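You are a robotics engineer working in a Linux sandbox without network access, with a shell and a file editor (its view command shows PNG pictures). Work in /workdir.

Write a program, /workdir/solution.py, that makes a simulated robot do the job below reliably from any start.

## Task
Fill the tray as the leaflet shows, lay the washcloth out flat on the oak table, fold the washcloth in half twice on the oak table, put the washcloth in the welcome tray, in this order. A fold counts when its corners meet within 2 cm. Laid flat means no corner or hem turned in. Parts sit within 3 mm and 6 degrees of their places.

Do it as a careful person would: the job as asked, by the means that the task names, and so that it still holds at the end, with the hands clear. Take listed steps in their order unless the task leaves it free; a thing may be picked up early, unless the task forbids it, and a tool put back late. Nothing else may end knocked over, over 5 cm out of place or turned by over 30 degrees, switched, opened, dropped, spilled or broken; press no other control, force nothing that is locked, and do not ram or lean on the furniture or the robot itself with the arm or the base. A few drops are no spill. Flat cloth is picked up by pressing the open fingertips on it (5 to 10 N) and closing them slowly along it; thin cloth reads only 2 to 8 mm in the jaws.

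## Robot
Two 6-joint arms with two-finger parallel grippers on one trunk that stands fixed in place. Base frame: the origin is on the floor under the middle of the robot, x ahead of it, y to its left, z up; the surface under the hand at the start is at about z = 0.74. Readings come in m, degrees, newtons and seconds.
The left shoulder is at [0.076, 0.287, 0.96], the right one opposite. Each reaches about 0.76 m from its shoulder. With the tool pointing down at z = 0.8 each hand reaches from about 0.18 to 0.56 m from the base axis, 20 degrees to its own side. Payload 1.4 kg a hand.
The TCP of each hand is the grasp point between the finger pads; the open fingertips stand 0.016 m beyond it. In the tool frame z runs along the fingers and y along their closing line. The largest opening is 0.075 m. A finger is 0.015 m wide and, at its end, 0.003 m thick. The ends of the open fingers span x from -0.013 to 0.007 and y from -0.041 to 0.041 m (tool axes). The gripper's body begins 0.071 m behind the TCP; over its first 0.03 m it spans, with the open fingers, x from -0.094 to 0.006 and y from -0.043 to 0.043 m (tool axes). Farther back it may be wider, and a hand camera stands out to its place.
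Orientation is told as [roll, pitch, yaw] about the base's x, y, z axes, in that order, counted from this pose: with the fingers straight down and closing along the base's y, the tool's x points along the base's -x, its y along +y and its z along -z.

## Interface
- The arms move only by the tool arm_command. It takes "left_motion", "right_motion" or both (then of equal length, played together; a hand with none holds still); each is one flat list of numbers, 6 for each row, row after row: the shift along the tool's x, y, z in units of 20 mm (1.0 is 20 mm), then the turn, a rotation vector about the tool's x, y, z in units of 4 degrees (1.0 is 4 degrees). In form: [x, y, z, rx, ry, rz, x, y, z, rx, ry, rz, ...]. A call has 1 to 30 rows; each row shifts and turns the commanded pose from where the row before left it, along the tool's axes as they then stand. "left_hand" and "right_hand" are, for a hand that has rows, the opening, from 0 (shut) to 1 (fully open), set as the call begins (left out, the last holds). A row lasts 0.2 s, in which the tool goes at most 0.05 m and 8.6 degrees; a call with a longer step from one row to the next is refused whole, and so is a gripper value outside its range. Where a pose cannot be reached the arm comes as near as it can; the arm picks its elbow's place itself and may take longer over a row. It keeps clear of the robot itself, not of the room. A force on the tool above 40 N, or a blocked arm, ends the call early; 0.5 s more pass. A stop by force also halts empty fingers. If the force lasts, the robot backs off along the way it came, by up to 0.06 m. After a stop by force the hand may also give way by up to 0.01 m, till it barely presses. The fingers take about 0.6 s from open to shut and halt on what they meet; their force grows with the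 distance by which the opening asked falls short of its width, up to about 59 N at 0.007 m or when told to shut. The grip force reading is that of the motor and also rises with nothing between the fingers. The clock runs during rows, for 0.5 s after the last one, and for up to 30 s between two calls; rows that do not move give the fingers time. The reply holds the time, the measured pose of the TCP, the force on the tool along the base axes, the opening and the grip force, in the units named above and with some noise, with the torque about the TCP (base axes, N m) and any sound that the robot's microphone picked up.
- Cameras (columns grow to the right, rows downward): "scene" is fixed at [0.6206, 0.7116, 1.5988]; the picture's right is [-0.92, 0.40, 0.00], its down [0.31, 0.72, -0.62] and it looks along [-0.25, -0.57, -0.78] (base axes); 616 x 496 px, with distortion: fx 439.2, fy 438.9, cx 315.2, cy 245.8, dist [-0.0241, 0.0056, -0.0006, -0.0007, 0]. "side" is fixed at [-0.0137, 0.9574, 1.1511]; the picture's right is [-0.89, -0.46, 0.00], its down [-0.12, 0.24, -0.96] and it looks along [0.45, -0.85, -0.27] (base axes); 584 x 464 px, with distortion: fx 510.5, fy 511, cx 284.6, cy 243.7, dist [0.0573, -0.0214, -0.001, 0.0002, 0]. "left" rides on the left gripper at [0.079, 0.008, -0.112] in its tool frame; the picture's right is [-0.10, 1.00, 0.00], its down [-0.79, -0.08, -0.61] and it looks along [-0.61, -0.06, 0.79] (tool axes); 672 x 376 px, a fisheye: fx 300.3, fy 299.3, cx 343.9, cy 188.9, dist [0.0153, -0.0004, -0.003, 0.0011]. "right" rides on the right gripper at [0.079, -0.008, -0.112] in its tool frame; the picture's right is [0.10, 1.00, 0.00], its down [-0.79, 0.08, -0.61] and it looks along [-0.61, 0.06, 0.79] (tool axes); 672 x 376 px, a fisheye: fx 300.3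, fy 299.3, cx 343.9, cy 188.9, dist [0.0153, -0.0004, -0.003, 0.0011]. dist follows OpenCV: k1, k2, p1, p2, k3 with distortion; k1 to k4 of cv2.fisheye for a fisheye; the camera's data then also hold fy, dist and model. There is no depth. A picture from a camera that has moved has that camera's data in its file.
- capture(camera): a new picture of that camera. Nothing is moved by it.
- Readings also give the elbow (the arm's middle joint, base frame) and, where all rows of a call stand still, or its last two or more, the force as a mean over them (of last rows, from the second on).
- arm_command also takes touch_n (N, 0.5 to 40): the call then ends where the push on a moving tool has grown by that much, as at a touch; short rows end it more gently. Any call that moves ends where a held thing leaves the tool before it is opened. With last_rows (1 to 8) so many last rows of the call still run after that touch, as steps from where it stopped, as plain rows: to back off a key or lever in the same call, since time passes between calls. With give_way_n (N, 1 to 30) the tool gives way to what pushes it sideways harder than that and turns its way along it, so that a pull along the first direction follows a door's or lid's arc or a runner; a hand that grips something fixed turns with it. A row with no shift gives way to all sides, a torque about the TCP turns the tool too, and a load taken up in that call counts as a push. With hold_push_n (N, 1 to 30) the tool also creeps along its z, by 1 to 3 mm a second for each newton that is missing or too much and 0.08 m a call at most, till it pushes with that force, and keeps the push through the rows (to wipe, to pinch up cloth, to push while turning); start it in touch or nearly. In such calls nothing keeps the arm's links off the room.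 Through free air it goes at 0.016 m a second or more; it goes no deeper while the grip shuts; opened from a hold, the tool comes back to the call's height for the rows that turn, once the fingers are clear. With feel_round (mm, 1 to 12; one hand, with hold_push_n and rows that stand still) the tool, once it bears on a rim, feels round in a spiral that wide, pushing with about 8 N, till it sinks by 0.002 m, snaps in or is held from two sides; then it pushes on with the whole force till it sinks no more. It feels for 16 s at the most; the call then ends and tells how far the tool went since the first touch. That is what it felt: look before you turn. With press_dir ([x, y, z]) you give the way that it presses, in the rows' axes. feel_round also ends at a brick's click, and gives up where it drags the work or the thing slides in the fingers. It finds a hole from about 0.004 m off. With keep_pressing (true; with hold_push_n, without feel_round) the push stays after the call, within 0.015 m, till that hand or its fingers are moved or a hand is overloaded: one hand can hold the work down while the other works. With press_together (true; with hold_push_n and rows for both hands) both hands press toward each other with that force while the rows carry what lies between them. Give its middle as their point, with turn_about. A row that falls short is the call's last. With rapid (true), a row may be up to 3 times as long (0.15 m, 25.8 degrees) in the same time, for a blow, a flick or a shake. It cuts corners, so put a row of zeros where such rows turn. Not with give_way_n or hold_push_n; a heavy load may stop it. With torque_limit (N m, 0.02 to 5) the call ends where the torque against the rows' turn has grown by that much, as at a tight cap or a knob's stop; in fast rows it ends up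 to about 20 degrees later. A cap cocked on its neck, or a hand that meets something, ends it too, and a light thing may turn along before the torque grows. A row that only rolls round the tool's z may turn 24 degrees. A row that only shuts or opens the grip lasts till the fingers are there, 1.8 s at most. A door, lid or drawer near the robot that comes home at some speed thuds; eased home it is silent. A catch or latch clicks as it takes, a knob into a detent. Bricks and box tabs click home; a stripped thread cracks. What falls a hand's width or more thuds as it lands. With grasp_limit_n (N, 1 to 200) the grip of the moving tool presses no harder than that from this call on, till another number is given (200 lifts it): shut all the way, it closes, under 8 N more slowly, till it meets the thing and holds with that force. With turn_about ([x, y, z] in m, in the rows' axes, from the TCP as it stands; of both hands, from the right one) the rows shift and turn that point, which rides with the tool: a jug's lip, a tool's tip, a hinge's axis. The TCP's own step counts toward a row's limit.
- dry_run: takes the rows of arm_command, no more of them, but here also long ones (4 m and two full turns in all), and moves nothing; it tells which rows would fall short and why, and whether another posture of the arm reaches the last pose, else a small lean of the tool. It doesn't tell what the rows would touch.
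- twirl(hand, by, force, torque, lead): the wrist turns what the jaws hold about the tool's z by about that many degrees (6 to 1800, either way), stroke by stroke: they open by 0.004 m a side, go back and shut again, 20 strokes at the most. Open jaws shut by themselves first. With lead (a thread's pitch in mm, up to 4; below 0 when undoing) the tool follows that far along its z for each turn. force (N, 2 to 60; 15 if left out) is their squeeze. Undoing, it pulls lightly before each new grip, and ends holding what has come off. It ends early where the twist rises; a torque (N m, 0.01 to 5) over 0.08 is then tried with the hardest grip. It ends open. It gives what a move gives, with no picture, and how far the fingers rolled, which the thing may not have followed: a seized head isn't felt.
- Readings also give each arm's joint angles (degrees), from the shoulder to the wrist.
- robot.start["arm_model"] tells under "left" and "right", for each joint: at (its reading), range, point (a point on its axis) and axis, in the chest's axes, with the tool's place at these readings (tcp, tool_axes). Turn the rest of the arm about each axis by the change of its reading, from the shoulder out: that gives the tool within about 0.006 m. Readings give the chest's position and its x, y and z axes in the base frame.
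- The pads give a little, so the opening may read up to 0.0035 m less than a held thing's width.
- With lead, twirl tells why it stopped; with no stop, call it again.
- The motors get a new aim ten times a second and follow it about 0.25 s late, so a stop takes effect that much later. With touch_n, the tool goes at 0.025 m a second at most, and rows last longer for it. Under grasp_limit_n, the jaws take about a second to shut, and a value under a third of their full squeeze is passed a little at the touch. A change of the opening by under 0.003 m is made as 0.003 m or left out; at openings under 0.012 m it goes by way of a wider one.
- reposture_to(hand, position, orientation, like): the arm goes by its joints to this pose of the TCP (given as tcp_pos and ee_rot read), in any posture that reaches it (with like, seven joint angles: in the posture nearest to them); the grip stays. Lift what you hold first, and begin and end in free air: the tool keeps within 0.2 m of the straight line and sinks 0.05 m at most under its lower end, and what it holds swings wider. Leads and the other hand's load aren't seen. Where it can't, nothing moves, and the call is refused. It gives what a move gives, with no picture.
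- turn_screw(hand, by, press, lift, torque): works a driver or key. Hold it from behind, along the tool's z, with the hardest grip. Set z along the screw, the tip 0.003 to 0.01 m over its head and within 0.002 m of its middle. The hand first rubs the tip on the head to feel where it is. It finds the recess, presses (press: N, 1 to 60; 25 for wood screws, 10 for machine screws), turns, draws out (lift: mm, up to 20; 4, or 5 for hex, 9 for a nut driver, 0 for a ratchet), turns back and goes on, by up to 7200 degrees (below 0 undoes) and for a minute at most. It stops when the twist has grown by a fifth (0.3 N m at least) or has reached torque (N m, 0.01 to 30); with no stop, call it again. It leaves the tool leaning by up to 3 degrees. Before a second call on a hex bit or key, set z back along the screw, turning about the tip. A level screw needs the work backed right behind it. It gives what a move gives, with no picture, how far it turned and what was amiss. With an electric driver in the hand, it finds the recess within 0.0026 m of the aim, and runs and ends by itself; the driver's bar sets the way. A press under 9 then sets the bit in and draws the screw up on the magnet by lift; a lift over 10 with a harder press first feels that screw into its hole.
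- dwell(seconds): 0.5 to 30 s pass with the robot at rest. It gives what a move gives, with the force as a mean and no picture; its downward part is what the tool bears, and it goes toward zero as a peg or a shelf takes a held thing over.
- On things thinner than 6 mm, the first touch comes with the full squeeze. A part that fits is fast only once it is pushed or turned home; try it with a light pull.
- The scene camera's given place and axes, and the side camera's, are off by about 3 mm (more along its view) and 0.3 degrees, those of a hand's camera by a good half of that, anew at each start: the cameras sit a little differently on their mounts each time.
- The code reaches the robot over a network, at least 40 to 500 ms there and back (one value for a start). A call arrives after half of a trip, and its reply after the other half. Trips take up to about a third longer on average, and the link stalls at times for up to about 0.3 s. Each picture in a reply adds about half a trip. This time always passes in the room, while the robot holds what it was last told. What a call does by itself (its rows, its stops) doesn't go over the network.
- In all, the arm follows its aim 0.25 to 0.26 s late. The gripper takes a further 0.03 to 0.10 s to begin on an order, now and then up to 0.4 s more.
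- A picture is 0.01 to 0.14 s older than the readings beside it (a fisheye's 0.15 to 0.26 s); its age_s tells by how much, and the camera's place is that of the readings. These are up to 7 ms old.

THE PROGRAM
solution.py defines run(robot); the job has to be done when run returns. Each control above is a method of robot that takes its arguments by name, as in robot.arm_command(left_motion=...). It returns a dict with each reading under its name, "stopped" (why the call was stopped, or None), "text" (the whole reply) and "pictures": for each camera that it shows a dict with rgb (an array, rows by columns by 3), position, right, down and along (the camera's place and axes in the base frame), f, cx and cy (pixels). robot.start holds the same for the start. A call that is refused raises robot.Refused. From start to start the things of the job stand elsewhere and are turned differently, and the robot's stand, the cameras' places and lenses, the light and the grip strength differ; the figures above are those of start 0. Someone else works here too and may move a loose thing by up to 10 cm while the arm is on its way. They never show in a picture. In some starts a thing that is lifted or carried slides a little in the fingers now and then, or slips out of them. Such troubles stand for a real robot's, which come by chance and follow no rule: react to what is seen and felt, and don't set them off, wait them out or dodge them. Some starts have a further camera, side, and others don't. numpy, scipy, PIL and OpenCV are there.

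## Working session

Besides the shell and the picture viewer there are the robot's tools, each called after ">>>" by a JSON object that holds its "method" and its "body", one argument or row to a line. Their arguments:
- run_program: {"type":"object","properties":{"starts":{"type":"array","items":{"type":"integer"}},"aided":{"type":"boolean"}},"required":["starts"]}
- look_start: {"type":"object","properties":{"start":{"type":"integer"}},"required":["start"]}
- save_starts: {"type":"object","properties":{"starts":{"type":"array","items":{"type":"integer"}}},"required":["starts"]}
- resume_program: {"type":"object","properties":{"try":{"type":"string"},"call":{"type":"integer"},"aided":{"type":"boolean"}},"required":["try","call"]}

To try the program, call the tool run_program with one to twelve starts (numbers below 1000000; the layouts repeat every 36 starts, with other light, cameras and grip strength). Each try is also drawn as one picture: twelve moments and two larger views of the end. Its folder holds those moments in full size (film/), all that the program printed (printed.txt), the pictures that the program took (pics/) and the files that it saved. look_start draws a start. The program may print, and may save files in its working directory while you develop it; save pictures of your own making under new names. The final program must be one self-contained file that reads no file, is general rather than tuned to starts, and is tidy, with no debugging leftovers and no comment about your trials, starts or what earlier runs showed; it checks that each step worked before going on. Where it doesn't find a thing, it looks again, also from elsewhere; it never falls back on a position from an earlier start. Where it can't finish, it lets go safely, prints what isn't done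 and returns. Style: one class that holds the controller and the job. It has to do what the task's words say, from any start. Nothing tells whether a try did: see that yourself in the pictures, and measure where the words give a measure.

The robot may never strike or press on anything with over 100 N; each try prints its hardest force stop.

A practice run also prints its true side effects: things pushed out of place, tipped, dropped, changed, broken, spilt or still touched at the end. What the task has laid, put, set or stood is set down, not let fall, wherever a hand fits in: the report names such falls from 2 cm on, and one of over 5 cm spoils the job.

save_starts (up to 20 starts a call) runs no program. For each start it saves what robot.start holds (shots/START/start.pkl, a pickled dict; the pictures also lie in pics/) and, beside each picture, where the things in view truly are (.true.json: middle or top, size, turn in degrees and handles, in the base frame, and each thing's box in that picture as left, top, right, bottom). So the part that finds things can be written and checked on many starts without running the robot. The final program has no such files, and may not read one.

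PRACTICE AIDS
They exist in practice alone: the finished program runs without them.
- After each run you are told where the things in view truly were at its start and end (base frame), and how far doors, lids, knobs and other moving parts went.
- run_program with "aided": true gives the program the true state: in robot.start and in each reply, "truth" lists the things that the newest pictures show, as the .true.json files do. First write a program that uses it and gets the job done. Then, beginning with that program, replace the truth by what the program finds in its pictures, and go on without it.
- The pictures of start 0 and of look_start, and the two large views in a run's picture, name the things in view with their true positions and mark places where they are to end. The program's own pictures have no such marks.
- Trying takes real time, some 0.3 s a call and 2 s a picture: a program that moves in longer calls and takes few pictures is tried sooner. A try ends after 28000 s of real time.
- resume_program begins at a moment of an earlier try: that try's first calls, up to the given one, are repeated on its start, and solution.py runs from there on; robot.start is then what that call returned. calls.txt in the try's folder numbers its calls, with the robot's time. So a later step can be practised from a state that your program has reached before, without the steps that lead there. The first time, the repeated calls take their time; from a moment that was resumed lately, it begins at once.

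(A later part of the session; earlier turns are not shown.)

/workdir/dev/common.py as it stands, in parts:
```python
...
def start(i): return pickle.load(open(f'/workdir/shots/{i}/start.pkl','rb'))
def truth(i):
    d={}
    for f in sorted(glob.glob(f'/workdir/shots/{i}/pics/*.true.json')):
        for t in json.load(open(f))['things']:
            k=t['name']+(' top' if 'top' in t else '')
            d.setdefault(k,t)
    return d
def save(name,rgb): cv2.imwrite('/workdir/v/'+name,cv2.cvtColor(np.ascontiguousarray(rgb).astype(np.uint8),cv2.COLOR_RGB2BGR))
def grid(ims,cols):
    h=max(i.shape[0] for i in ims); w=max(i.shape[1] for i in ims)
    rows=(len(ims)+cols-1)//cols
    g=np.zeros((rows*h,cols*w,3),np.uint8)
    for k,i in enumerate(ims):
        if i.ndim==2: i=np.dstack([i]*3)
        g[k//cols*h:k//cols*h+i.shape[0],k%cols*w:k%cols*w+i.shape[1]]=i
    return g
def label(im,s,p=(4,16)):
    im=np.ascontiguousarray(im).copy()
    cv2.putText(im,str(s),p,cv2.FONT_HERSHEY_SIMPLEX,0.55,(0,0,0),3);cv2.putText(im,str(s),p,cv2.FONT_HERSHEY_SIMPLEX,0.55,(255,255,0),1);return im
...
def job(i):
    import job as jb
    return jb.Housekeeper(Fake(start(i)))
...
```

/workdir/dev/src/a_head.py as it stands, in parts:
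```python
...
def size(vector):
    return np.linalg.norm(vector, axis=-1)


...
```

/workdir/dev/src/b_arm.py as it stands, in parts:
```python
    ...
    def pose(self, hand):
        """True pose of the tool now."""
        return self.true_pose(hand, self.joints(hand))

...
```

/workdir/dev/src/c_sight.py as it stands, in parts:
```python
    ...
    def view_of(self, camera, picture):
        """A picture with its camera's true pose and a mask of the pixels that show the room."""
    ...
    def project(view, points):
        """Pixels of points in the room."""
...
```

View /workdir/v/a.png

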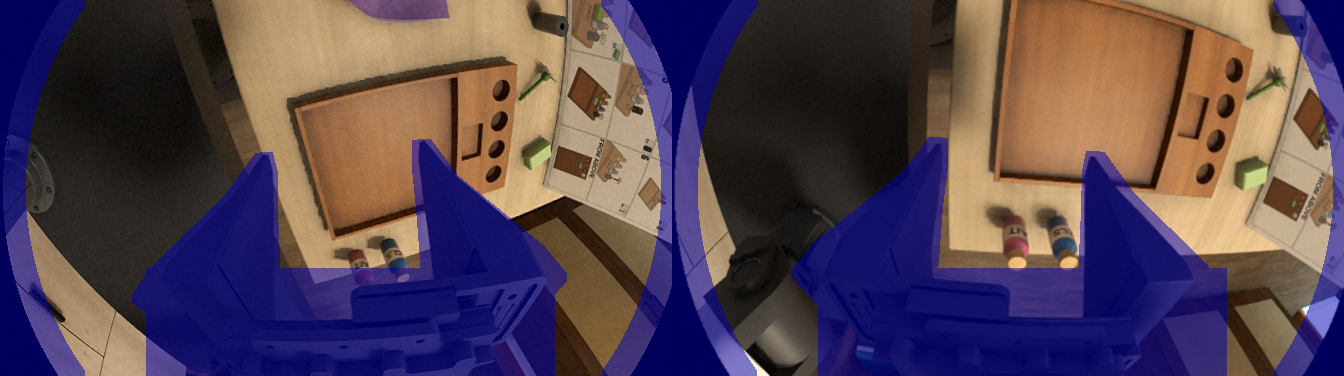

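```bash
cd /workdir; ls; ls dev dev/src runs; cat dev/build.py; cat dev/common.py
```

```text
dev
pics
runs
shots
solution.py
start0
v
dev:
__pycache__
build.py
calib.pkl
common.py
job.py
kin.py
src
t1.py
t2.py
t3.py
t4.py
t5.py
t6.py
t7.py
t8.py
t9.py
trayfit.py

dev/src:
a_head.py
b_arm.py
c_sight.py

runs:
003_start0
004_start0
004_start14
004_start27
import glob,sys
src=''.join(open(f).read() for f in sorted(glob.glob('/workdir/dev/src/*.py')))
open('/workdir/dev/job.py','w').write(src)
if len(sys.argv)>1:
    if sys.argv[1]!='final': src+='\n\n'+open('/workdir/dev/devtools.py').read()+'\n\n'+open('/workdir/dev/exp/'+sys.argv[1]+'.py').read()
    open('/workdir/solution.py','w').write(src)
    compile(src,'solution.py','exec')
import pickle, json, numpy as np, cv2, glob, os
def start(i): return pickle.load(open(f'/workdir/shots/{i}/start.pkl','rb'))
def truth(i):
    d={}
    for f in sorted(glob.glob(f'/workdir/shots/{i}/pics/*.true.json')):
        for t in json.load(open(f))['things']:
            k=t['name']+(' top' if 'top' in t else '')
            d.setdefault(k,t)
    return d
def save(name,rgb): cv2.imwrite('/workdir/v/'+name,cv2.cvtColor(np.ascontiguousarray(rgb).astype(np.uint8),cv2.COLOR_RGB2BGR))
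def grid(ims,cols):
    h=max(i.shape[0] for i in ims); w=max(i.shape[1] for i in ims)
    rows=(len(ims)+cols-1)//cols
    g=np.zeros((rows*h,cols*w,3),np.uint8)
    for k,i in enumerate(ims):
        if i.ndim==2: i=np.dstack([i]*3)
        g[k//cols*h:k//cols*h+i.shape[0],k%cols*w:k%cols*w+i.shape[1]]=i
    return g
def label(im,s,p=(4,16)):
    im=np.ascontiguousarray(im).copy()
    cv2.putText(im,str(s),p,cv2.FONT_HERSHEY_SIMPLEX,0.55,(0,0,0),3);cv2.putText(im,str(s),p,cv2.FONT_HERSHEY_SIMPLEX,0.55,(255,255,0),1);return im
def pic(run,name):
    b=f'/workdir/runs/{run}/pics/{name}'
    d=json.load(open(b+'.json'))
    for k in ('position','right','down','along','dist'): d[k]=np.array(d[k],float)
    d['rgb']=cv2.cvtColor(cv2.imread(b+'.png'),cv2.COLOR_BGR2RGB)
    return d
def picnames(run,cam=''):
    return sorted(os.path.basename(f)[:-4] for f in glob.glob(f'/workdir/runs/{run}/pics/*{cam}.png'))
class Fake:
    def __init__(s,st): s.start=st
def job(i):
    import job as jb
    return jb.Housekeeper(Fake(start(i)))
np.set_printoptions(linewidth=200,suppress=True,precision=3)
```

```bash
cd /workdir/dev/src; cat a_head.py b_arm.py
```

```text
"""Fill the welcome tray as its leaflet shows, then flatten, fold and stow the washcloth."""
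import itertools

import cv2
import numpy as np
from scipy import ndimage, optimize
from scipy.spatial.transform import Rotation

HANDS = ("left", "right")
OTHER = {"left": "right", "right": "left"}
JOINTS = [0, 1, 3, 4, 5, 6]          # the six real joints among the seven readings
UP = np.array([0.0, 0.0, 1.0])
TABLE = 0.74                         # height of the table top
JAW = 0.075                          # largest opening
TIP = 0.016                          # fingertips beyond the TCP

# The tray, in its own frame: origin under its middle, x toward the row of holes.
TRAY_HALF = (0.150, 0.105)
TRAY_TOP = 0.022
BAY = (-0.047, 0.0965, 0.0987)       # x of the middle, half sizes
BAY_FLOOR = 0.006
RECESS = (0.0746, 0.0169, 0.0267)
HOLE_X, HOLE_R = 0.122, 0.0151
HOLE_Y = (0.0700, 0.0231, -0.0238, -0.0701)

# What an arm's readings may be off by: joint zeros, give under gravity, play, base and hand offsets.
FLAW_MEAN = np.r_[np.zeros(6), 0.001, 0.0003, 0.012, 0.012, 0.002, 0.001, 0, 0, -0.005, 0, -0.014, np.zeros(6)]
FLAW_SPREAD = np.r_[0.015, 0.015, 0.015, 0.045, 0.035, 0.04, 0.0003, 0.0005, 0.006, 0.006, 0.002, 0.001,
                    0.012, 0.005, 0.004, 0.005, 0.007, 0.0015, 0.0015, 0.002, 0.003, 0.003, 0.003]


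def turn(vector):
    """Rotation matrix (or matrices) of a rotation vector in radians."""
    return Rotation.from_rotvec(vector).as_matrix()


def twist(matrix):
    """Rotation vector of a rotation matrix."""
    return Rotation.from_matrix(matrix).as_rotvec()


def facing(yaw, pitch=0.0, roll=0.0):
    """Tool axes for angles in degrees; a pitch below zero points the fingers forward."""
    angles = np.stack(np.broadcast_arrays(roll, pitch, yaw), -1)
    return Rotation.from_euler("xyz", angles, degrees=True).as_matrix() * [-1, 1, -1]


def unit(vector):
    vector = np.asarray(vector, float)
    return vector / (np.linalg.norm(vector, axis=-1, keepdims=True) + 1e-12)


def size(vector):
    return np.linalg.norm(vector, axis=-1)


def heading(vector):
    """Direction of a vector in the table's plane, in degrees."""
    return np.degrees(np.arctan2(vector[1], vector[0]))


def toward(degrees):
    """Level unit vector of a heading."""
    angle = np.radians(degrees)
    return np.stack([np.cos(angle), np.sin(angle), 0 * angle], -1)


def wrap(degrees, period=360):
    return (degrees + period / 2) % period - period / 2


def spot(xy, z):
    return np.array([xy[0], xy[1], z])


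class Housekeeper:
    """Controller of the two arms, their sight, and the job."""

    def __init__(self, robot):
        self.robot = robot
        self.now = robot.start
        self.arm = {h: self.read_arm(h) for h in HANDS}
        self.flaw = {h: FLAW_MEAN.copy() for h in HANDS}
        self.aim = {h: self.reading(h) for h in HANDS}
        self.mount = {h: self.read_mount(h) for h in HANDS}
        self.outlooks = {}
        self.tray = None
        self.sightings = []
        self.things = {}

    # ------------------------------------------------------------------ kinematics

    def read_arm(self, hand):
        """Link lengths and joint ranges from the robot's description of an arm."""
        model = self.robot.start["arm_model"][hand]
        chest = np.array(self.robot.start["chest position"])
        at = np.radians(model["at"])[JOINTS]
        point = np.array(model["point"])[JOINTS] + chest
        roll_axis = unit(model["axis"][6])
        wrist = point[5] + roll_axis * ((point[4] - point[5]) @ roll_axis)
        forearm = point[3] - point[2]
        return dict(
            side=1 if hand == "right" else -1, range=np.radians(model["range"])[JOINTS],
            base=spot(point[0], point[1, 2]), lead=size(point[1, :2] - point[0, :2]),
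            upper=size(point[2] - point[1]), fore=size(forearm), link=size(wrist - point[3]),
            kink=at[1] + at[2] - np.arctan2(size(forearm[:2]), forearm[2]),
            wrist=np.array(model["tool_axes"]) @ (wrist - chest - model["tcp"]))

    def read_mount(self, hand):
        """Place and axes of a hand's camera in its tool frame."""
        picture = self.robot.start["pictures"][hand]
        place, axes = self.reading(hand)
        return axes.T @ (picture["position"] - place), axes.T @ self.given_axes(picture)

    def reading(self, hand):
        roll, pitch, yaw = self.now[hand + "_ee_rot"]
        return np.array(self.now[hand + "_tcp_pos"]), facing(yaw, pitch, roll)

    def chain(self, hand, q):
        """Tool place, tool axes and the points shoulder, elbow, forearm's end and wrist."""
        arm = self.arm[hand]
        q = np.moveaxis(np.asarray(q), -1, 0)[..., None]
        swing = np.degrees(arm["side"] * q[0, ..., 0])
        out, across = toward(swing), toward(swing + 90)
        slope = q[1] + q[2] + q[3]
        shoulder = arm["base"] + arm["lead"] * out
        elbow = shoulder + arm["upper"] * (np.sin(q[1]) * out + np.cos(q[1]) * UP)
        bend = q[1] + q[2] - arm["kink"]
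        end = elbow + arm["fore"] * (np.sin(bend) * out + np.cos(bend) * UP)
        link = np.sin(slope) * out + np.cos(slope) * UP
        back = np.cos(slope) * out - np.sin(slope) * UP
        lean, roll = arm["side"] * (np.pi / 2 - q[4]), arm["side"] * q[5]
        beside = np.cos(lean) * across - np.sin(lean) * link
        axes = np.stack([np.cos(roll) * back + np.sin(roll) * beside, np.cos(roll) * beside - np.sin(roll) * back,
                         np.cos(lean) * link + np.sin(lean) * across], -1)
        wrist = end + arm["link"] * link
        return wrist - axes @ arm["wrist"], axes, (shoulder, elbow, end, wrist), (out, across, back)

    def solve(self, hand, place, axes):
        """Joint angles for tool poses; the elbow is left straight where a pose is too far."""
        arm = self.arm[hand]
        reach = place + axes @ arm["wrist"] - arm["base"]
        swing = np.arctan2(reach[..., 1], reach[..., 0])
        out, across = toward(np.degrees(swing)), toward(np.degrees(swing) + 90)
        along = axes[..., 2]
        slope = np.arctan2((along * out).sum(-1), along[..., 2]) % (2 * np.pi)
        r = size(reach[..., :2]) - arm["lead"] - arm["link"] * np.sin(slope)
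        z = reach[..., 2] - arm["link"] * np.cos(slope)
        upper, fore = arm["upper"], arm["fore"]
        bend = np.arccos(np.clip((r * r + z * z - upper ** 2 - fore ** 2) / (2 * upper * fore), -1, 1))
        lift = np.arctan2(r, z) - np.arctan2(fore * np.sin(bend), upper + fore * np.cos(bend))
        ahead = np.sin(slope)[..., None] * UP - np.cos(slope)[..., None] * out
        lean = np.arcsin(np.clip((along * across).sum(-1), -1, 1))
        roll = np.arctan2((axes[..., 1] * ahead).sum(-1), -(axes[..., 0] * ahead).sum(-1))
        side = arm["side"]
        return np.stack([side * swing, lift, bend + arm["kink"], slope - lift - bend - arm["kink"],
                         np.pi / 2 - side * lean, side * roll], -1)

    def slack(self, hand, q):
        """Degrees to the nearest joint limit or to a straight elbow."""
        arm = self.arm[hand]
        room = np.minimum(q - arm["range"][:, 0], arm["range"][:, 1] - q).min(-1)
        return np.degrees(np.minimum(room, (q[..., 2] - arm["kink"] - 0.1) / 2))

    def give(self, hand, q, flaw):
        """How far each joint truly stands from its reading."""
        place, axes, (shoulder, elbow, end, wrist), (out, across, back) = self.chain(hand, q)
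        grip = place + axes @ [-0.035, 0, -0.1]
        masses = [(1.47, (shoulder + elbow) / 2), (0.98, (elbow + end) / 2), (0.87, (end + 3 * wrist) / 4), (0.75, grip)]
        load = [9.8 * sum(m * ((c - pivot) * out).sum(-1) for m, c in masses[k:])
                for k, pivot in enumerate((shoulder, elbow, end))]
        load.append(self.arm[hand]["side"] * (back * np.cross(grip - wrist, -7.35 * UP)).sum(-1))
        load = np.stack(load, -1)
        error = np.zeros(np.shape(q)) + flaw[:6]
        error[..., 1:5] += flaw[6:10] * load
        error[..., 3:5] += flaw[10:12] * np.tanh(load[..., 2:] / 0.05)
        return error

    def true_pose(self, hand, q, flaw=None):
        """Where the tool truly is at these joint readings."""
        flaw = self.flaw[hand] if flaw is None else flaw
        place, axes = self.chain(hand, q + self.give(hand, q, flaw))[:2]
        base, tilt = self.arm[hand]["base"], turn([flaw[15], flaw[16], 0])
        return (place + axes @ flaw[17:20] - base) @ tilt.T + base + flaw[12:15], tilt @ axes @ turn(flaw[20:23])

    def joints_for(self, hand, place, axes):
        """Joint readings at which the tool truly has this pose."""
        flaw = self.flaw[hand]
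        base, tilt = self.arm[hand]["base"], turn([flaw[15], flaw[16], 0])
        axes = tilt.T @ axes @ turn(flaw[20:23]).T
        q = self.solve(hand, (place - base - flaw[12:15]) @ tilt + base - axes @ flaw[17:20], axes)
        readings = q - self.give(hand, q - flaw[:6], flaw)
        straight = q[..., 2] < self.arm[hand]["kink"] + 0.02
        readings[..., 2] = np.where(straight, self.arm[hand]["kink"], readings[..., 2])
        return readings

    def joints(self, hand):
        return self.solve(hand, *self.reading(hand))

    def pose(self, hand):
        """True pose of the tool now."""
        return self.true_pose(hand, self.joints(hand))

    def goal(self, hand):
        """True pose that the tool is commanded to."""
        return self.true_pose(hand, self.solve(hand, *self.aim[hand]))

    def width(self, hand):
        return self.now[hand + "_gripper_width"]

    # ------------------------------------------------------------------ motion

    def play(self, tracks, grip=None, **options):
        """Run joint tracks of one or both hands as rows; returns why it stopped early, if it did."""
        count = max(len(track) for track in tracks.values())
        poses = {}
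        for hand, track in tracks.items():
            track = np.concatenate([track] + [track[-1:]] * (count - len(track)))
            if self.slack(hand, track[-1]) < 0:
                raise RuntimeError(f"a pose is beyond the {hand} arm")
            poses[hand] = list(zip(*self.chain(hand, track)[:2]))
        for hand, width in (grip or {}).items():
            options[hand + "_hand"] = float(np.clip(width / JAW, 0, 1))
        for first in range(0, count, 30):
            for hand in tracks:
                rows = []
                for place, axes in poses[hand][first:first + 30]:
                    was, old = self.aim[hand]
                    rows += [*(old.T @ (place - was) / 0.02), *(np.degrees(twist(old.T @ axes)) / 4)]
                    self.aim[hand] = place, axes
                options[hand + "_motion"] = [round(float(value), 5) for value in rows]
            self.now = self.robot.arm_command(**options)
            for hand in tracks:
                read = self.reading(hand)
                astray = size(read[0] - self.aim[hand][0]) > 0.02
                if self.now["stopped"] or astray or "hold_push_n" in options:
                    self.aim[hand] = read
            if self.now["stopped"]:
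                return self.now["stopped"]
        return None

    def line(self, hand, waypoints, step=0.03, least=1):
        """Joint track that takes the tool on straight lines through true poses."""
        was, old = self.goal(hand)
        places, turns = [], []
        for place, axes in waypoints:
            axes = old if axes is None else axes
            spin = twist(old.T @ axes)
            count = int(max(least, np.ceil(size(place - was) / step), np.ceil(np.degrees(size(spin)) / min(7.5, 300 * step))))
            share = np.arange(1, count + 1)[:, None] / count
            places.append(was + share * (place - was))
            turns.append(old @ turn(share * spin))
            was, old = np.array(place), axes
        return self.joints_for(hand, np.concatenate(places), np.concatenate(turns))

    def arc(self, hand, start, end, step=0.04):
        """Joint track that turns every joint evenly."""
        fine = np.linspace(start, end, 21)
        place, axes = self.chain(hand, fine)[:2]
        spin = np.degrees(size(twist(axes[1:] @ axes[:-1].transpose(0, 2, 1)))).max()
        count = int(np.ceil(20 * max(size(np.diff(place, axis=0)).max() / step, spin / 7.5, 0.01)))
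        return np.linspace(start, end, count + 1)[1:]

    def move(self, hand, place, axes=None, step=0.03, grip=None, rest=0, **options):
        """Straight move to a true pose."""
        track = self.line(hand, [(np.asarray(place, float), axes)], step)
        if self.slack(hand, track).min() < 0:
            raise RuntimeError(f"a straight move is beyond the {hand} arm")
        track = np.concatenate([track] + [track[-1:]] * rest)
        return self.play({hand: track}, None if grip is None else {hand: grip}, **options)

    def hold_still(self, hands, rows=1, width=None, **options):
        """Rows without a move, for the jaws or for pressing."""
        tracks = {hand: np.array([self.solve(hand, *self.aim[hand])] * rows) for hand in hands}
        return self.play(tracks, None if width is None else dict.fromkeys(hands, width), **options)
```

```bash
cd /workdir/dev/src; cat c_sight.py
```

```text
    # ------------------------------------------------------------------ cameras

    @staticmethod
    def given_axes(picture):
        return Rotation.from_matrix(np.array([picture["right"], picture["down"], picture["along"]]).T).as_matrix()

    def camera_pose(self, hand, place, axes):
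        offset, facing_axes = self.mount[hand]
        return place + axes @ offset, axes @ facing_axes

    def view_of(self, camera, picture):
        """A picture with its camera's true pose and a mask of the pixels that show the room."""
        view = dict(picture, camera=camera, place=np.array(picture["position"]), axes=self.given_axes(picture))
        view["free"] = np.ones(picture["rgb"].shape[:2], bool)
        if camera in HANDS:
            offset, facing_axes = self.mount[camera]
            tool_axes = view["axes"] @ facing_axes.T
            view["q"] = self.solve(camera, view["place"] - tool_axes @ offset, tool_axes)
            view["tool"] = self.true_pose(camera, view["q"])
            view["place"], view["axes"] = self.camera_pose(camera, *view["tool"])
            view["free"] = self.free_pixels(camera, self.width(camera))
        return view

    def look(self, camera):
        return self.view_of(camera, self.robot.capture(camera=camera)["pictures"][camera])

    def free_pixels(self, hand, width):
        """Pixels of a hand's camera that lie inside its lens circle and beside its gripper."""
        lens = self.robot.start["pictures"][hand]
        view = dict(lens, place=self.mount[hand][0], axes=self.mount[hand][1])
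        free = np.zeros(lens["rgb"].shape[:2], np.uint8)
        cv2.circle(free, (int(lens["cx"]), int(lens["cy"])), 322, 1, -1)
        blade = np.array([[0.007, 0.004, 0.014], [0.009, 0.008, -0.02], [0.010, 0.026, -0.06], [0.010, 0.029, -0.072],
                          [-0.07, 0.02, -0.072], [-0.07, 0, -0.07], [-0.02, 0, 0], [-0.007, 0, 0.016], [0.005, 0, 0.017]])
        for side in (-1, 1):
            outline = self.project(view, (blade + [0, width / 2, 0]) * [1, side, 1])
            cv2.fillPoly(free, [np.round(outline).astype(np.int32)], 0)
        cv2.rectangle(free, (150, 272), (550, free.shape[0]), 0, -1)
        return cv2.erode(free, np.ones((9, 9), np.uint8)) > 0

    @staticmethod
    def project(view, points):
        """Pixels of points in the room."""
        local = (np.asarray(points, float) - view["place"]) @ view["axes"]
        x, y, z, k = local[..., 0], local[..., 1], local[..., 2], view["dist"]
        if view["model"] == "fisheye":
            r = np.hypot(x, y) + 1e-12
            angle = np.arctan2(r, z)
            a2 = angle * angle
            scale = angle * (1 + a2 * (k[0] + a2 * (k[1] + a2 * (k[2] + a2 * k[3])))) / r
            x, y = x * scale, y * scale
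        else:
            x, y = x / np.maximum(z, 1e-3), y / np.maximum(z, 1e-3)
            r2 = np.minimum(x * x + y * y, 2)
            scale = 1 + r2 * (k[0] + r2 * (k[1] + r2 * k[4]))
            x, y = (x * scale + 2 * k[2] * x * y + k[3] * (r2 + 2 * x * x),
                    y * scale + k[2] * (r2 + 2 * y * y) + 2 * k[3] * x * y)
        return np.stack([view["f"] * x + view["cx"], view["fy"] * y + view["cy"]], -1)

    @staticmethod
    def rays(view, pixels):
        """Unit directions in the room of pixels."""
        flat = np.asarray(pixels, float).reshape(-1, 1, 2)
        lens = np.array([[view["f"], 0, view["cx"]], [0, view["fy"], view["cy"]], [0, 0, 1]])
        undo = cv2.fisheye.undistortPoints if view["model"] == "fisheye" else cv2.undistortPoints
        plane = undo(flat, lens, np.array(view["dist"], float))[:, 0]
        return (unit(np.c_[plane, np.ones(len(plane))]) @ view["axes"].T).reshape(np.shape(pixels)[:-1] + (3,))

    def on_level(self, view, pixels, z):
        """Points at height z that pixels show."""
        rays = self.rays(view, pixels)
        return view["place"] + rays * ((z - view["place"][2]) / np.minimum(rays[..., 2:], -1e-3))

    @staticmethod
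    def sample(image, pixels):
        """Interpolated values of an image at pixels of any shape; zero outside it."""
        shape = pixels.shape[:-1]
        flat = pixels.reshape(-1, 2).astype(np.float32)
        grid = np.resize(flat, (-(-len(flat) // 1024), 1024, 2))
        values = cv2.remap(image.astype(np.float32, copy=False), grid, None, cv2.INTER_LINEAR)
        return values.reshape((-1,) + image.shape[2:])[:len(flat)].reshape(shape + image.shape[2:])

    @staticmethod
    def level_grid(low, high, z, cell):
        """Points of a level raster; the first index runs along x, the second along y."""
        x, y = np.meshgrid(np.arange(low[0], high[0], cell), np.arange(low[1], high[1], cell), indexing="ij")
        return np.stack([x, y, np.full_like(x, z)], -1)

    def tints(self, view):
        """Per pixel: redness, blueness and brightness, as logarithms relative to the oak."""
        if "tints" not in view:
            log = np.log(cv2.GaussianBlur(view["rgb"].astype(np.float32), (0, 0), 0.7) + 6)
            tints = np.dstack([log[..., 0] - log[..., 1], log[..., 2] - log[..., 1], log[..., 1]])
            pixels = self.project(view, self.level_grid((0.25, -0.45), (0.7, 0.6), TABLE, 0.01))
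            found = self.sample(tints, pixels)[self.sample(view["free"], pixels) > 0.99]
            oak = found[(abs(found[:, 0] - 0.17) < 0.17) & (abs(found[:, 1] + 0.32) < 0.2) & (found[:, 2] > 4)]
            if len(oak) < 20:
                oak = np.array([[0.17, -0.32, 5.1]])
            oak = oak[oak[:, 2] >= np.percentile(oak[:, 2], 40)]
            view["tints"] = tints - np.median(oak, 0).astype(np.float32)
        return view["tints"]

    # ------------------------------------------------------------------ the tray, and the arms' flaws

    def tray_points(self, local, tray=None):
        """Points of the tray's frame in the room."""
        x, y, yaw = self.tray if tray is None else tray
        return np.asarray(local, float) @ turn([0, 0, yaw]).T + [x, y, TABLE]

    @staticmethod
    def tray_edges():
        """Points on the edges of the tray's top, their directions off the top, and which are its outline."""
        points, normals, outer = [], [], []
        for (middle, half_x, half_y), sign, step in (((0, 0.1497, 0.1046), 1, 0.006), (BAY, -1, 0.006), (RECESS, -1, 0.004)):
            for nx, ny in ((1, 0), (-1, 0), (0, 1), (0, -1)):
                run = half_y if nx else half_x
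                for t in np.linspace(0.004 - run, run - 0.004, int(2 * run / step)):
                    points.append([middle + nx * half_x + abs(ny) * t, ny * half_y + abs(nx) * t, TRAY_TOP])
                    normals.append([sign * nx, sign * ny, 0])
                    outer.append(sign > 0)
        for y, out in itertools.product(HOLE_Y, toward(np.arange(24) * 15.0)):
            points.append(HOLE_R * out + [HOLE_X, y, TRAY_TOP])
            normals.append(-out)
            outer.append(False)
        return np.array(points), np.array(normals, float), np.array(outer)

    @staticmethod
    def slopes(view, blur):
        """Gradients of brightness and of redness, relative to the local level."""
        image = cv2.GaussianBlur(view["rgb"].astype(np.float32), (0, 0), blur)
        level = cv2.GaussianBlur(image, (0, 0), 6) + 8
        slope = np.stack([cv2.Sobel(image, cv2.CV_32F, 1, 0), cv2.Sobel(image, cv2.CV_32F, 0, 1)], -2) / (8 * level[..., None, :])
        return [slope @ np.float32(mix) * view["free"][..., None] for mix in ([0.4, 0.45, 0.15], [1.3, -1.7, -0.1])]

    def edge_pixels(self, view, points, normals, tangents):
        """Pixels of edge points and the unit normals of those edges in the picture."""
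        pixels = self.project(view, points)
        along = self.project(view, points + 1e-3 * tangents) - pixels
        across = unit(along[:, ::-1] * [1, -1])
        off = self.project(view, points + 1e-3 * normals) - pixels
        return pixels, across * np.sign((off * across).sum(1))[:, None]

    @staticmethod
    def peaks(response, offsets):
        """Offset and strength of the best ridge in each column; strength 0 where it lies at an end."""
        best = (response * np.exp(-0.5 * (offsets[:, None] / offsets[-1]) ** 2)).argmax(0)
        height = response[best, np.arange(response.shape[1])]
        weight = np.clip(response - 0.6 * height, 0, None) * (abs(offsets[:, None] - offsets[best]) <= 1.5)
        inside = (best > 0) & (best < len(offsets) - 1)
        return (weight * offsets[:, None]).sum(0) / (weight.sum(0) + 1e-9), height * inside

    def fit_to_tray(self, view, search=0.0, leeway=(0.015, 0.1)):
        """The camera pose under which the tray's edges match the picture, or None.

        search is how many degrees to hunt around first; leeway is the trust in the given pose (m, rad).
        """
        local, normals, outer = self.tray_edges()
        points, normals = self.tray_points(local), normals @ turn([0, 0, self.tray[2]]).T
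        tangents = np.cross(normals, UP)
        against_table = outer & (((view["place"] - points) * normals).sum(1) < 0.01)
        fit = dict(view)

        def response(slopes, pixels, across):
            bright, red = (-(self.sample(slope, pixels) * across).sum(-1) for slope in slopes)
            return np.where(against_table, red, bright)

        if search:
            slopes, best = self.slopes(view, 2.0), -np.inf
            angles = np.radians(np.arange(-search, search + 0.1, 0.5))
            for roll in np.radians(np.arange(-(search // 3), search // 3 + 1) * 2):
                trial = dict(view, axes=view["axes"] @ turn([0, 0, roll]))
                pixels, across = self.edge_pixels(trial, points, normals, tangents)
                du, dv = ((self.project(dict(trial, axes=trial["axes"] @ turn(d)), points) - pixels) / 0.01
                          for d in ([0.01, 0, 0], [0, 0.01, 0]))
                shifted = pixels + angles[:, None, None, None] * du + angles[:, None, None] * dv
                score = np.tanh(response(slopes, shifted, across) / 0.05).sum(-1)
                if score.max() > best:
                    i, j = np.unravel_index(score.argmax(), score.shape)
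                    best, fit["axes"] = score.max(), trial["axes"] @ turn([angles[i], angles[j], 0])
        slopes = self.slopes(view, 0.8)
        prior = np.diag(np.repeat(leeway, 3) ** -2.0)
        for reach in (7, 5, 4, 3, 2.5, 2, 2):
            pixels, across = self.edge_pixels(fit, points, normals, tangents)
            offsets = np.arange(-reach, reach + 0.01, 0.25)
            miss, strength = self.peaks(response(slopes, pixels + offsets[:, None, None] * across, across), offsets)
            seen = self.sample(view["free"], pixels) > 0.99
            usable = seen & (strength > 0.025)
            effect = np.stack([((self.project(dict(fit, place=fit["place"] + d[:3], axes=turn(d[3:]) @ fit["axes"]), points)
                                 - pixels) * across).sum(1) / 1e-4 for d in np.eye(6) * 1e-4], 1)
            drift = np.r_[fit["place"] - view["place"], twist(fit["axes"] @ view["axes"].T)]
            weight = usable * 2.0
            for _ in range(6):
                information = effect.T @ (effect * weight[:, None])
                change = np.linalg.solve(information + prior, effect.T @ (weight * miss) - prior @ drift)
                rest = miss - effect @ change
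                weight = 2 * usable / (1 + (4 * rest / reach) ** 2)
            fit["place"], fit["axes"] = fit["place"] + change[:3], turn(change[3:]) @ fit["axes"]
        fit["information"], fit["matched"], fit["seen"] = information, (usable & (abs(rest) < 1)).sum(), seen.sum()
        return fit if fit["matched"] > max(70, 0.45 * fit["seen"]) else None

    def spot_tray(self, view):
        """Rough x, y and yaw of the tray from its colour and its dark holes, or None."""
        cell = 0.005
        grid = self.level_grid((0.1, -0.65), (0.85, 0.35), TABLE + TRAY_TOP, cell)
        pixels = self.project(view, grid)
        red, blue, bright = np.moveaxis(self.sample(self.tints(view), pixels), -1, 0)
        seen = self.sample(view["free"], pixels) > 0.99
        teak = (red > 0.16) & (red < 0.62) & (blue < -0.03) & (bright > -1.7)
        oak = (abs(red) < 0.1) & (abs(blue) < 0.15) & (bright > -0.6)
        x, y = np.meshgrid(np.arange(-44, 45) * cell, np.arange(-44, 45) * cell, indexing="ij")
        best = (0.3, None)
        for yaw in np.radians(np.arange(-30, 31, 3)):
            beyond = np.maximum(abs(x * np.cos(yaw) + y * np.sin(yaw)) - TRAY_HALF[0], abs(y * np.cos(yaw) - x * np.sin(yaw)) - TRAY_HALF[1])
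            inside, ring = np.float32(beyond < 0), np.float32((beyond > 0.005) & (beyond < 0.035))
            score = (cv2.filter2D(np.float32(teak & seen) - np.float32(oak & seen), -1, inside / inside.sum())
                     + cv2.filter2D(np.float32(oak & seen) - np.float32(teak & seen), -1, 0.5 * ring / ring.sum()))
            if score.max() > best[0]:
                best = score.max(), np.r_[grid.reshape(-1, 3)[score.argmax(), :2], yaw]
        return best[1]

    def learn_from(self, view, search=0.0):
        """Fit a hand's picture to the tray and keep it for the calibration."""
        fit = self.fit_to_tray(view, search)
        if fit is not None:
            spread = 4 * np.linalg.inv(fit["information"] + np.eye(6)) + np.diag([0.0005] * 3 + [0.0012] * 3) ** 2
            frame = turn([0, 0, self.tray[2]])
            self.sightings.append(dict(
                hand=view["camera"], q=view["q"], place=frame.T @ (fit["place"] - self.tray_points([0, 0, 0])),
                axes=frame.T @ fit["axes"], weight=np.linalg.cholesky(np.linalg.inv(spread)).T))
        return fit

    def calibrate(self):
        """The flaws of both arms and the tray's pose that best explain all sightings of the tray."""
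        count = len(FLAW_MEAN)
        groups = {hand: {key: np.array([s[key] for s in self.sightings if s["hand"] == hand])
                         for key in ("q", "place", "axes", "weight")} for hand in HANDS}

        def residuals(x):
            parts = [x[3:]]
            for k, (hand, group) in enumerate(groups.items()):
                if len(group["q"]):
                    flaw = FLAW_MEAN + FLAW_SPREAD * x[3 + k * count:3 + (k + 1) * count]
                    place, axes = self.camera_pose(hand, *self.true_pose(hand, group["q"], flaw))
                    seen_axes = turn([0, 0, x[2]]) @ group["axes"]
                    miss = np.c_[self.tray_points(group["place"], x[:3]) - place, twist(seen_axes @ axes.transpose(0, 2, 1))]
                    parts.append((group["weight"] @ miss[..., None]).ravel())
            return np.concatenate(parts)

        start = np.concatenate([self.tray] + [(self.flaw[hand] - FLAW_MEAN) / FLAW_SPREAD for hand in HANDS])
        scale = np.r_[0.005, 0.005, 0.01, np.ones(2 * count)]
        x = optimize.least_squares(residuals, start, x_scale=scale, loss="soft_l1", f_scale=2.5, max_nfev=12).x
        self.tray = x[:3]
        for k, hand in enumerate(HANDS):
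            self.flaw[hand] = FLAW_MEAN + FLAW_SPREAD * x[3 + k * count:3 + (k + 1) * count]
```

View /workdir/start0/pics/000_scene.png

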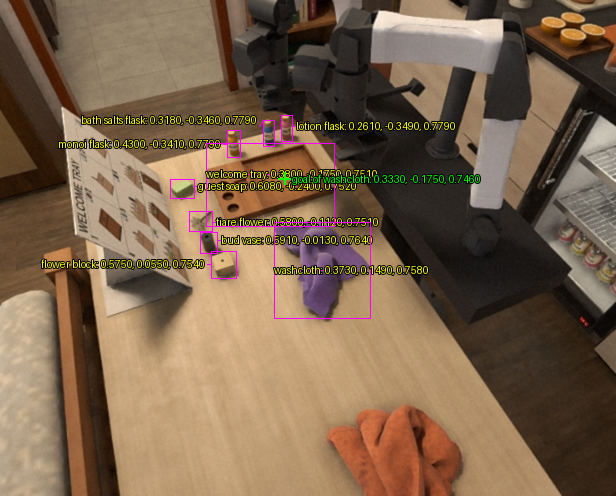

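```bash
cd /workdir/dev; python3 -c "
from common import *
import json
t=truth(0)
for k,v in t.items(): print(k, {a:b for a,b in v.items() if a!='name'})
"; ls /workdir/v | head -50; cat t9.py
```

```text
monoi flask {'centre': [0.43, -0.341, 0.779], 'size': [0.03, 0.03, 0.078], 'yaw': -104.0, 'tilt': 0, 'foot_top_z': [0.74, 0.818], 'box': [102, 181, 128, 211]}
lotion flask {'centre': [0.261, -0.349, 0.779], 'size': [0.03, 0.03, 0.078], 'yaw': 59.0, 'tilt': 0, 'foot_top_z': [0.74, 0.818], 'box': [53, 103, 92, 139]}
bath salts flask {'centre': [0.318, -0.346, 0.779], 'size': [0.03, 0.03, 0.078], 'yaw': 75.0, 'tilt': 0, 'foot_top_z': [0.74, 0.818], 'box': [68, 131, 104, 166]}
guest soap {'centre': [0.608, -0.24, 0.752], 'size': [0.052, 0.032, 0.024], 'yaw': -160.0, 'tilt': 0, 'foot_top_z': [0.74, 0.764]}
bud vase {'centre': [0.591, -0.013, 0.764], 'size': [0.03, 0.03, 0.048], 'yaw': -142.0, 'tilt': 0, 'foot_top_z': [0.74, 0.788], 'box': [280, 236, 300, 266]}
tiare flower {'centre': [0.58, -0.112, 0.751], 'size': [0.042, 0.042, 0.067], 'yaw': 138.0, 'tilt': 75, 'foot_top_z': [0.718, 0.784]}
washcloth {'centre': [0.373, 0.149, 0.758], 'corners': [[0.413, 0.277, 0.749], [0.255, 0.192, 0.743], [0.316, 0.027, 0.754], [0.427, -0.003, 0.754]], 'top_z': 0.795, 'own_corners': [[0.385, 0.245, 0.743], [0.411, 0.144, 0.743], [0.427, -0.003, 0.754], [0.255, 0.192, 0.743]], 'lies_open': 0.38, 'box': [270, 54, 454, 176]}
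oak table top {'top': [0.525, 0.375, 0.74], 'size': [1.53, 0.68], 'yaw': -90.0}
welcome tray top {'top': [0.333, -0.175, 0.746], 'size': [0.196, 0.192], 'yaw': -90.0}
welcome tray {'centre': [0.38, -0.175, 0.751], 'size': [0.21, 0.3, 0.022], 'yaw': -90.0, 'tilt': 0, 'foot_top_z': [0.74, 0.762], 'box': [90, 54, 249, 235]}
flower block {'centre': [0.575, 0.055, 0.754], 'size': [0.044, 0.044, 0.028], 'yaw': -90.0, 'tilt': 0, 'foot_top_z': [0.74, 0.768], 'box': [311, 225, 337, 253]}
a.png
b.png
scenes0.png
scenes1.png
scenes2.png
scenes3.png
from common import *; from job import *; import time
ims=[]
for st in (0,27,14):
    H=job(st);L=pickle.load(open(f'/workdir/runs/004_start{st}/log.pkl','rb'))
    H.tray=H.spot_tray(H.view_of('scene',H.robot.start['pictures']['scene']));print(H.tray,[H.spot_tray(H.view_of(h,H.robot.start['pictures'][h])) for h in HANDS])
    E=[e for e in L if e['kind']=='pic' and e['cam'] in HANDS]
    t=time.time()
    for h in HANDS:
        for k,e in enumerate([e for e in E if e['cam']==h][:6]):
            v=H.view_of(h,e['pic']);f=H.learn_from(v,7 if k==0 else 3);H.calibrate()
            if k==0 and st==0: ims.append((v['rgb']*np.where(v['free'],1,.5)[...,None]+[[[0,0,90]]]*~v['free'][...,None]).clip(0,255).astype(np.uint8))
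    print('time',time.time()-t,H.tray,len(H.sightings))
    for h in HANDS:
        R=[]
        for e in [e for e in E if e['cam']==h][6:]:
            v=H.view_of(h,e['pic']);f=H.fit_to_tray(v)
            if f is None: print('none');continue
            R.append(np.r_[(f['place']+f['axes']@v['axes'].T@(v['tool'][0]-v['place'])-v['tool'][0])*1000,np.degrees(twist(f['axes']@v['axes'].T))])
        print(h,'median abs',np.median(np.abs(R),0),'max',np.abs(R).max(0))
        q=v['q'];print(np.degrees(H.joints_for(h,*H.true_pose(h,q))-q))
save('a.png',grid(ims,2))
for i in range(36):
    H=job(i);t=H.spot_tray(H.view_of('scene',H.robot.start['pictures']['scene']));T=truth(i)['welcome tray top']['top']
    print(i,None if t is None else (t-[T[0]+.047,T[1],0]).round(3),end='; ')
```

```bash
cd /workdir/dev; cat > t10.py <<'E'
from common import *; from job import *
ims=[]
for st in range(36):
    H=job(st)
    for cam in ('side','scene'):
        if cam not in H.robot.start['pictures']: continue
        v=H.view_of(cam,H.robot.start['pictures'][cam])
        for h in HANDS:
            p,R=H.pose(h)
            c=p+R@[0,0,-0.1]
            d=size(c-v['place']); px=H.project(v,c)
            if 60<px[0]<v['rgb'].shape[1]-60 and 60<px[1]<v['rgb'].shape[0]-60:
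                ims.append((d/v['f'],st,cam,h))
ims.sort();print(ims[:12])
out=[]
for _,st,cam,h in ims[:6]:
    H=job(st);v=H.view_of(cam,H.robot.start['pictures'][cam]);p,R=H.pose(h);px=H.project(v,p+R@[0,0,-0.1])
    im=cv2.resize((255*(v['rgb']/255.)**.5).astype(np.uint8),None,fx=2.5,fy=2.5,interpolation=cv2.INTER_CUBIC)
    for q,c in (([0,0,0],(255,0,0)),(H.mount[h][0],(0,255,0)),(H.arm[h]['wrist'],(0,0,255)),([-.094,.043,-.071],(255,255,0)),([-.094,-.043,-.071],(255,255,0))):
        u=(H.project(v,p+R@q)+.5)*2.5; cv2.circle(im,(int(u[0]),int(u[1])),3,c,-1)
    x,y=(px*2.5).astype(int);out.append(label(im[max(0,y-230):y+230,max(0,x-230):x+230],f'{st} {cam} {h} {_*1000:.2f}mm/px'))
save('a.png',grid(out,3))
E
python3 t10.py
```

```text
[(np.float64(0.0007641468027095432), 12, 'side', 'right'), (np.float64(0.0008549772891156109), 35, 'side', 'right'), (np.float64(0.0008651499806085837), 1, 'side', 'right'), (np.float64(0.0009740191619755274), 2, 'side', 'right'), (np.float64(0.000982432176422007), 17, 'side', 'right'), (np.float64(0.0010354092551526479), 5, 'scene', 'right'), (np.float64(0.0012769211574048523), 23, 'side', 'right'), (np.float64(0.0012912533839451801), 15, 'side', 'right'), (np.float64(0.0013012774874600712), 25, 'scene', 'right'), (np.float64(0.0013049490036046044), 13, 'side', 'right'), (np.float64(0.0013441132029445811), 28, 'scene', 'right'), (np.float64(0.001350170685497229), 34, 'side', 'left')]
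```

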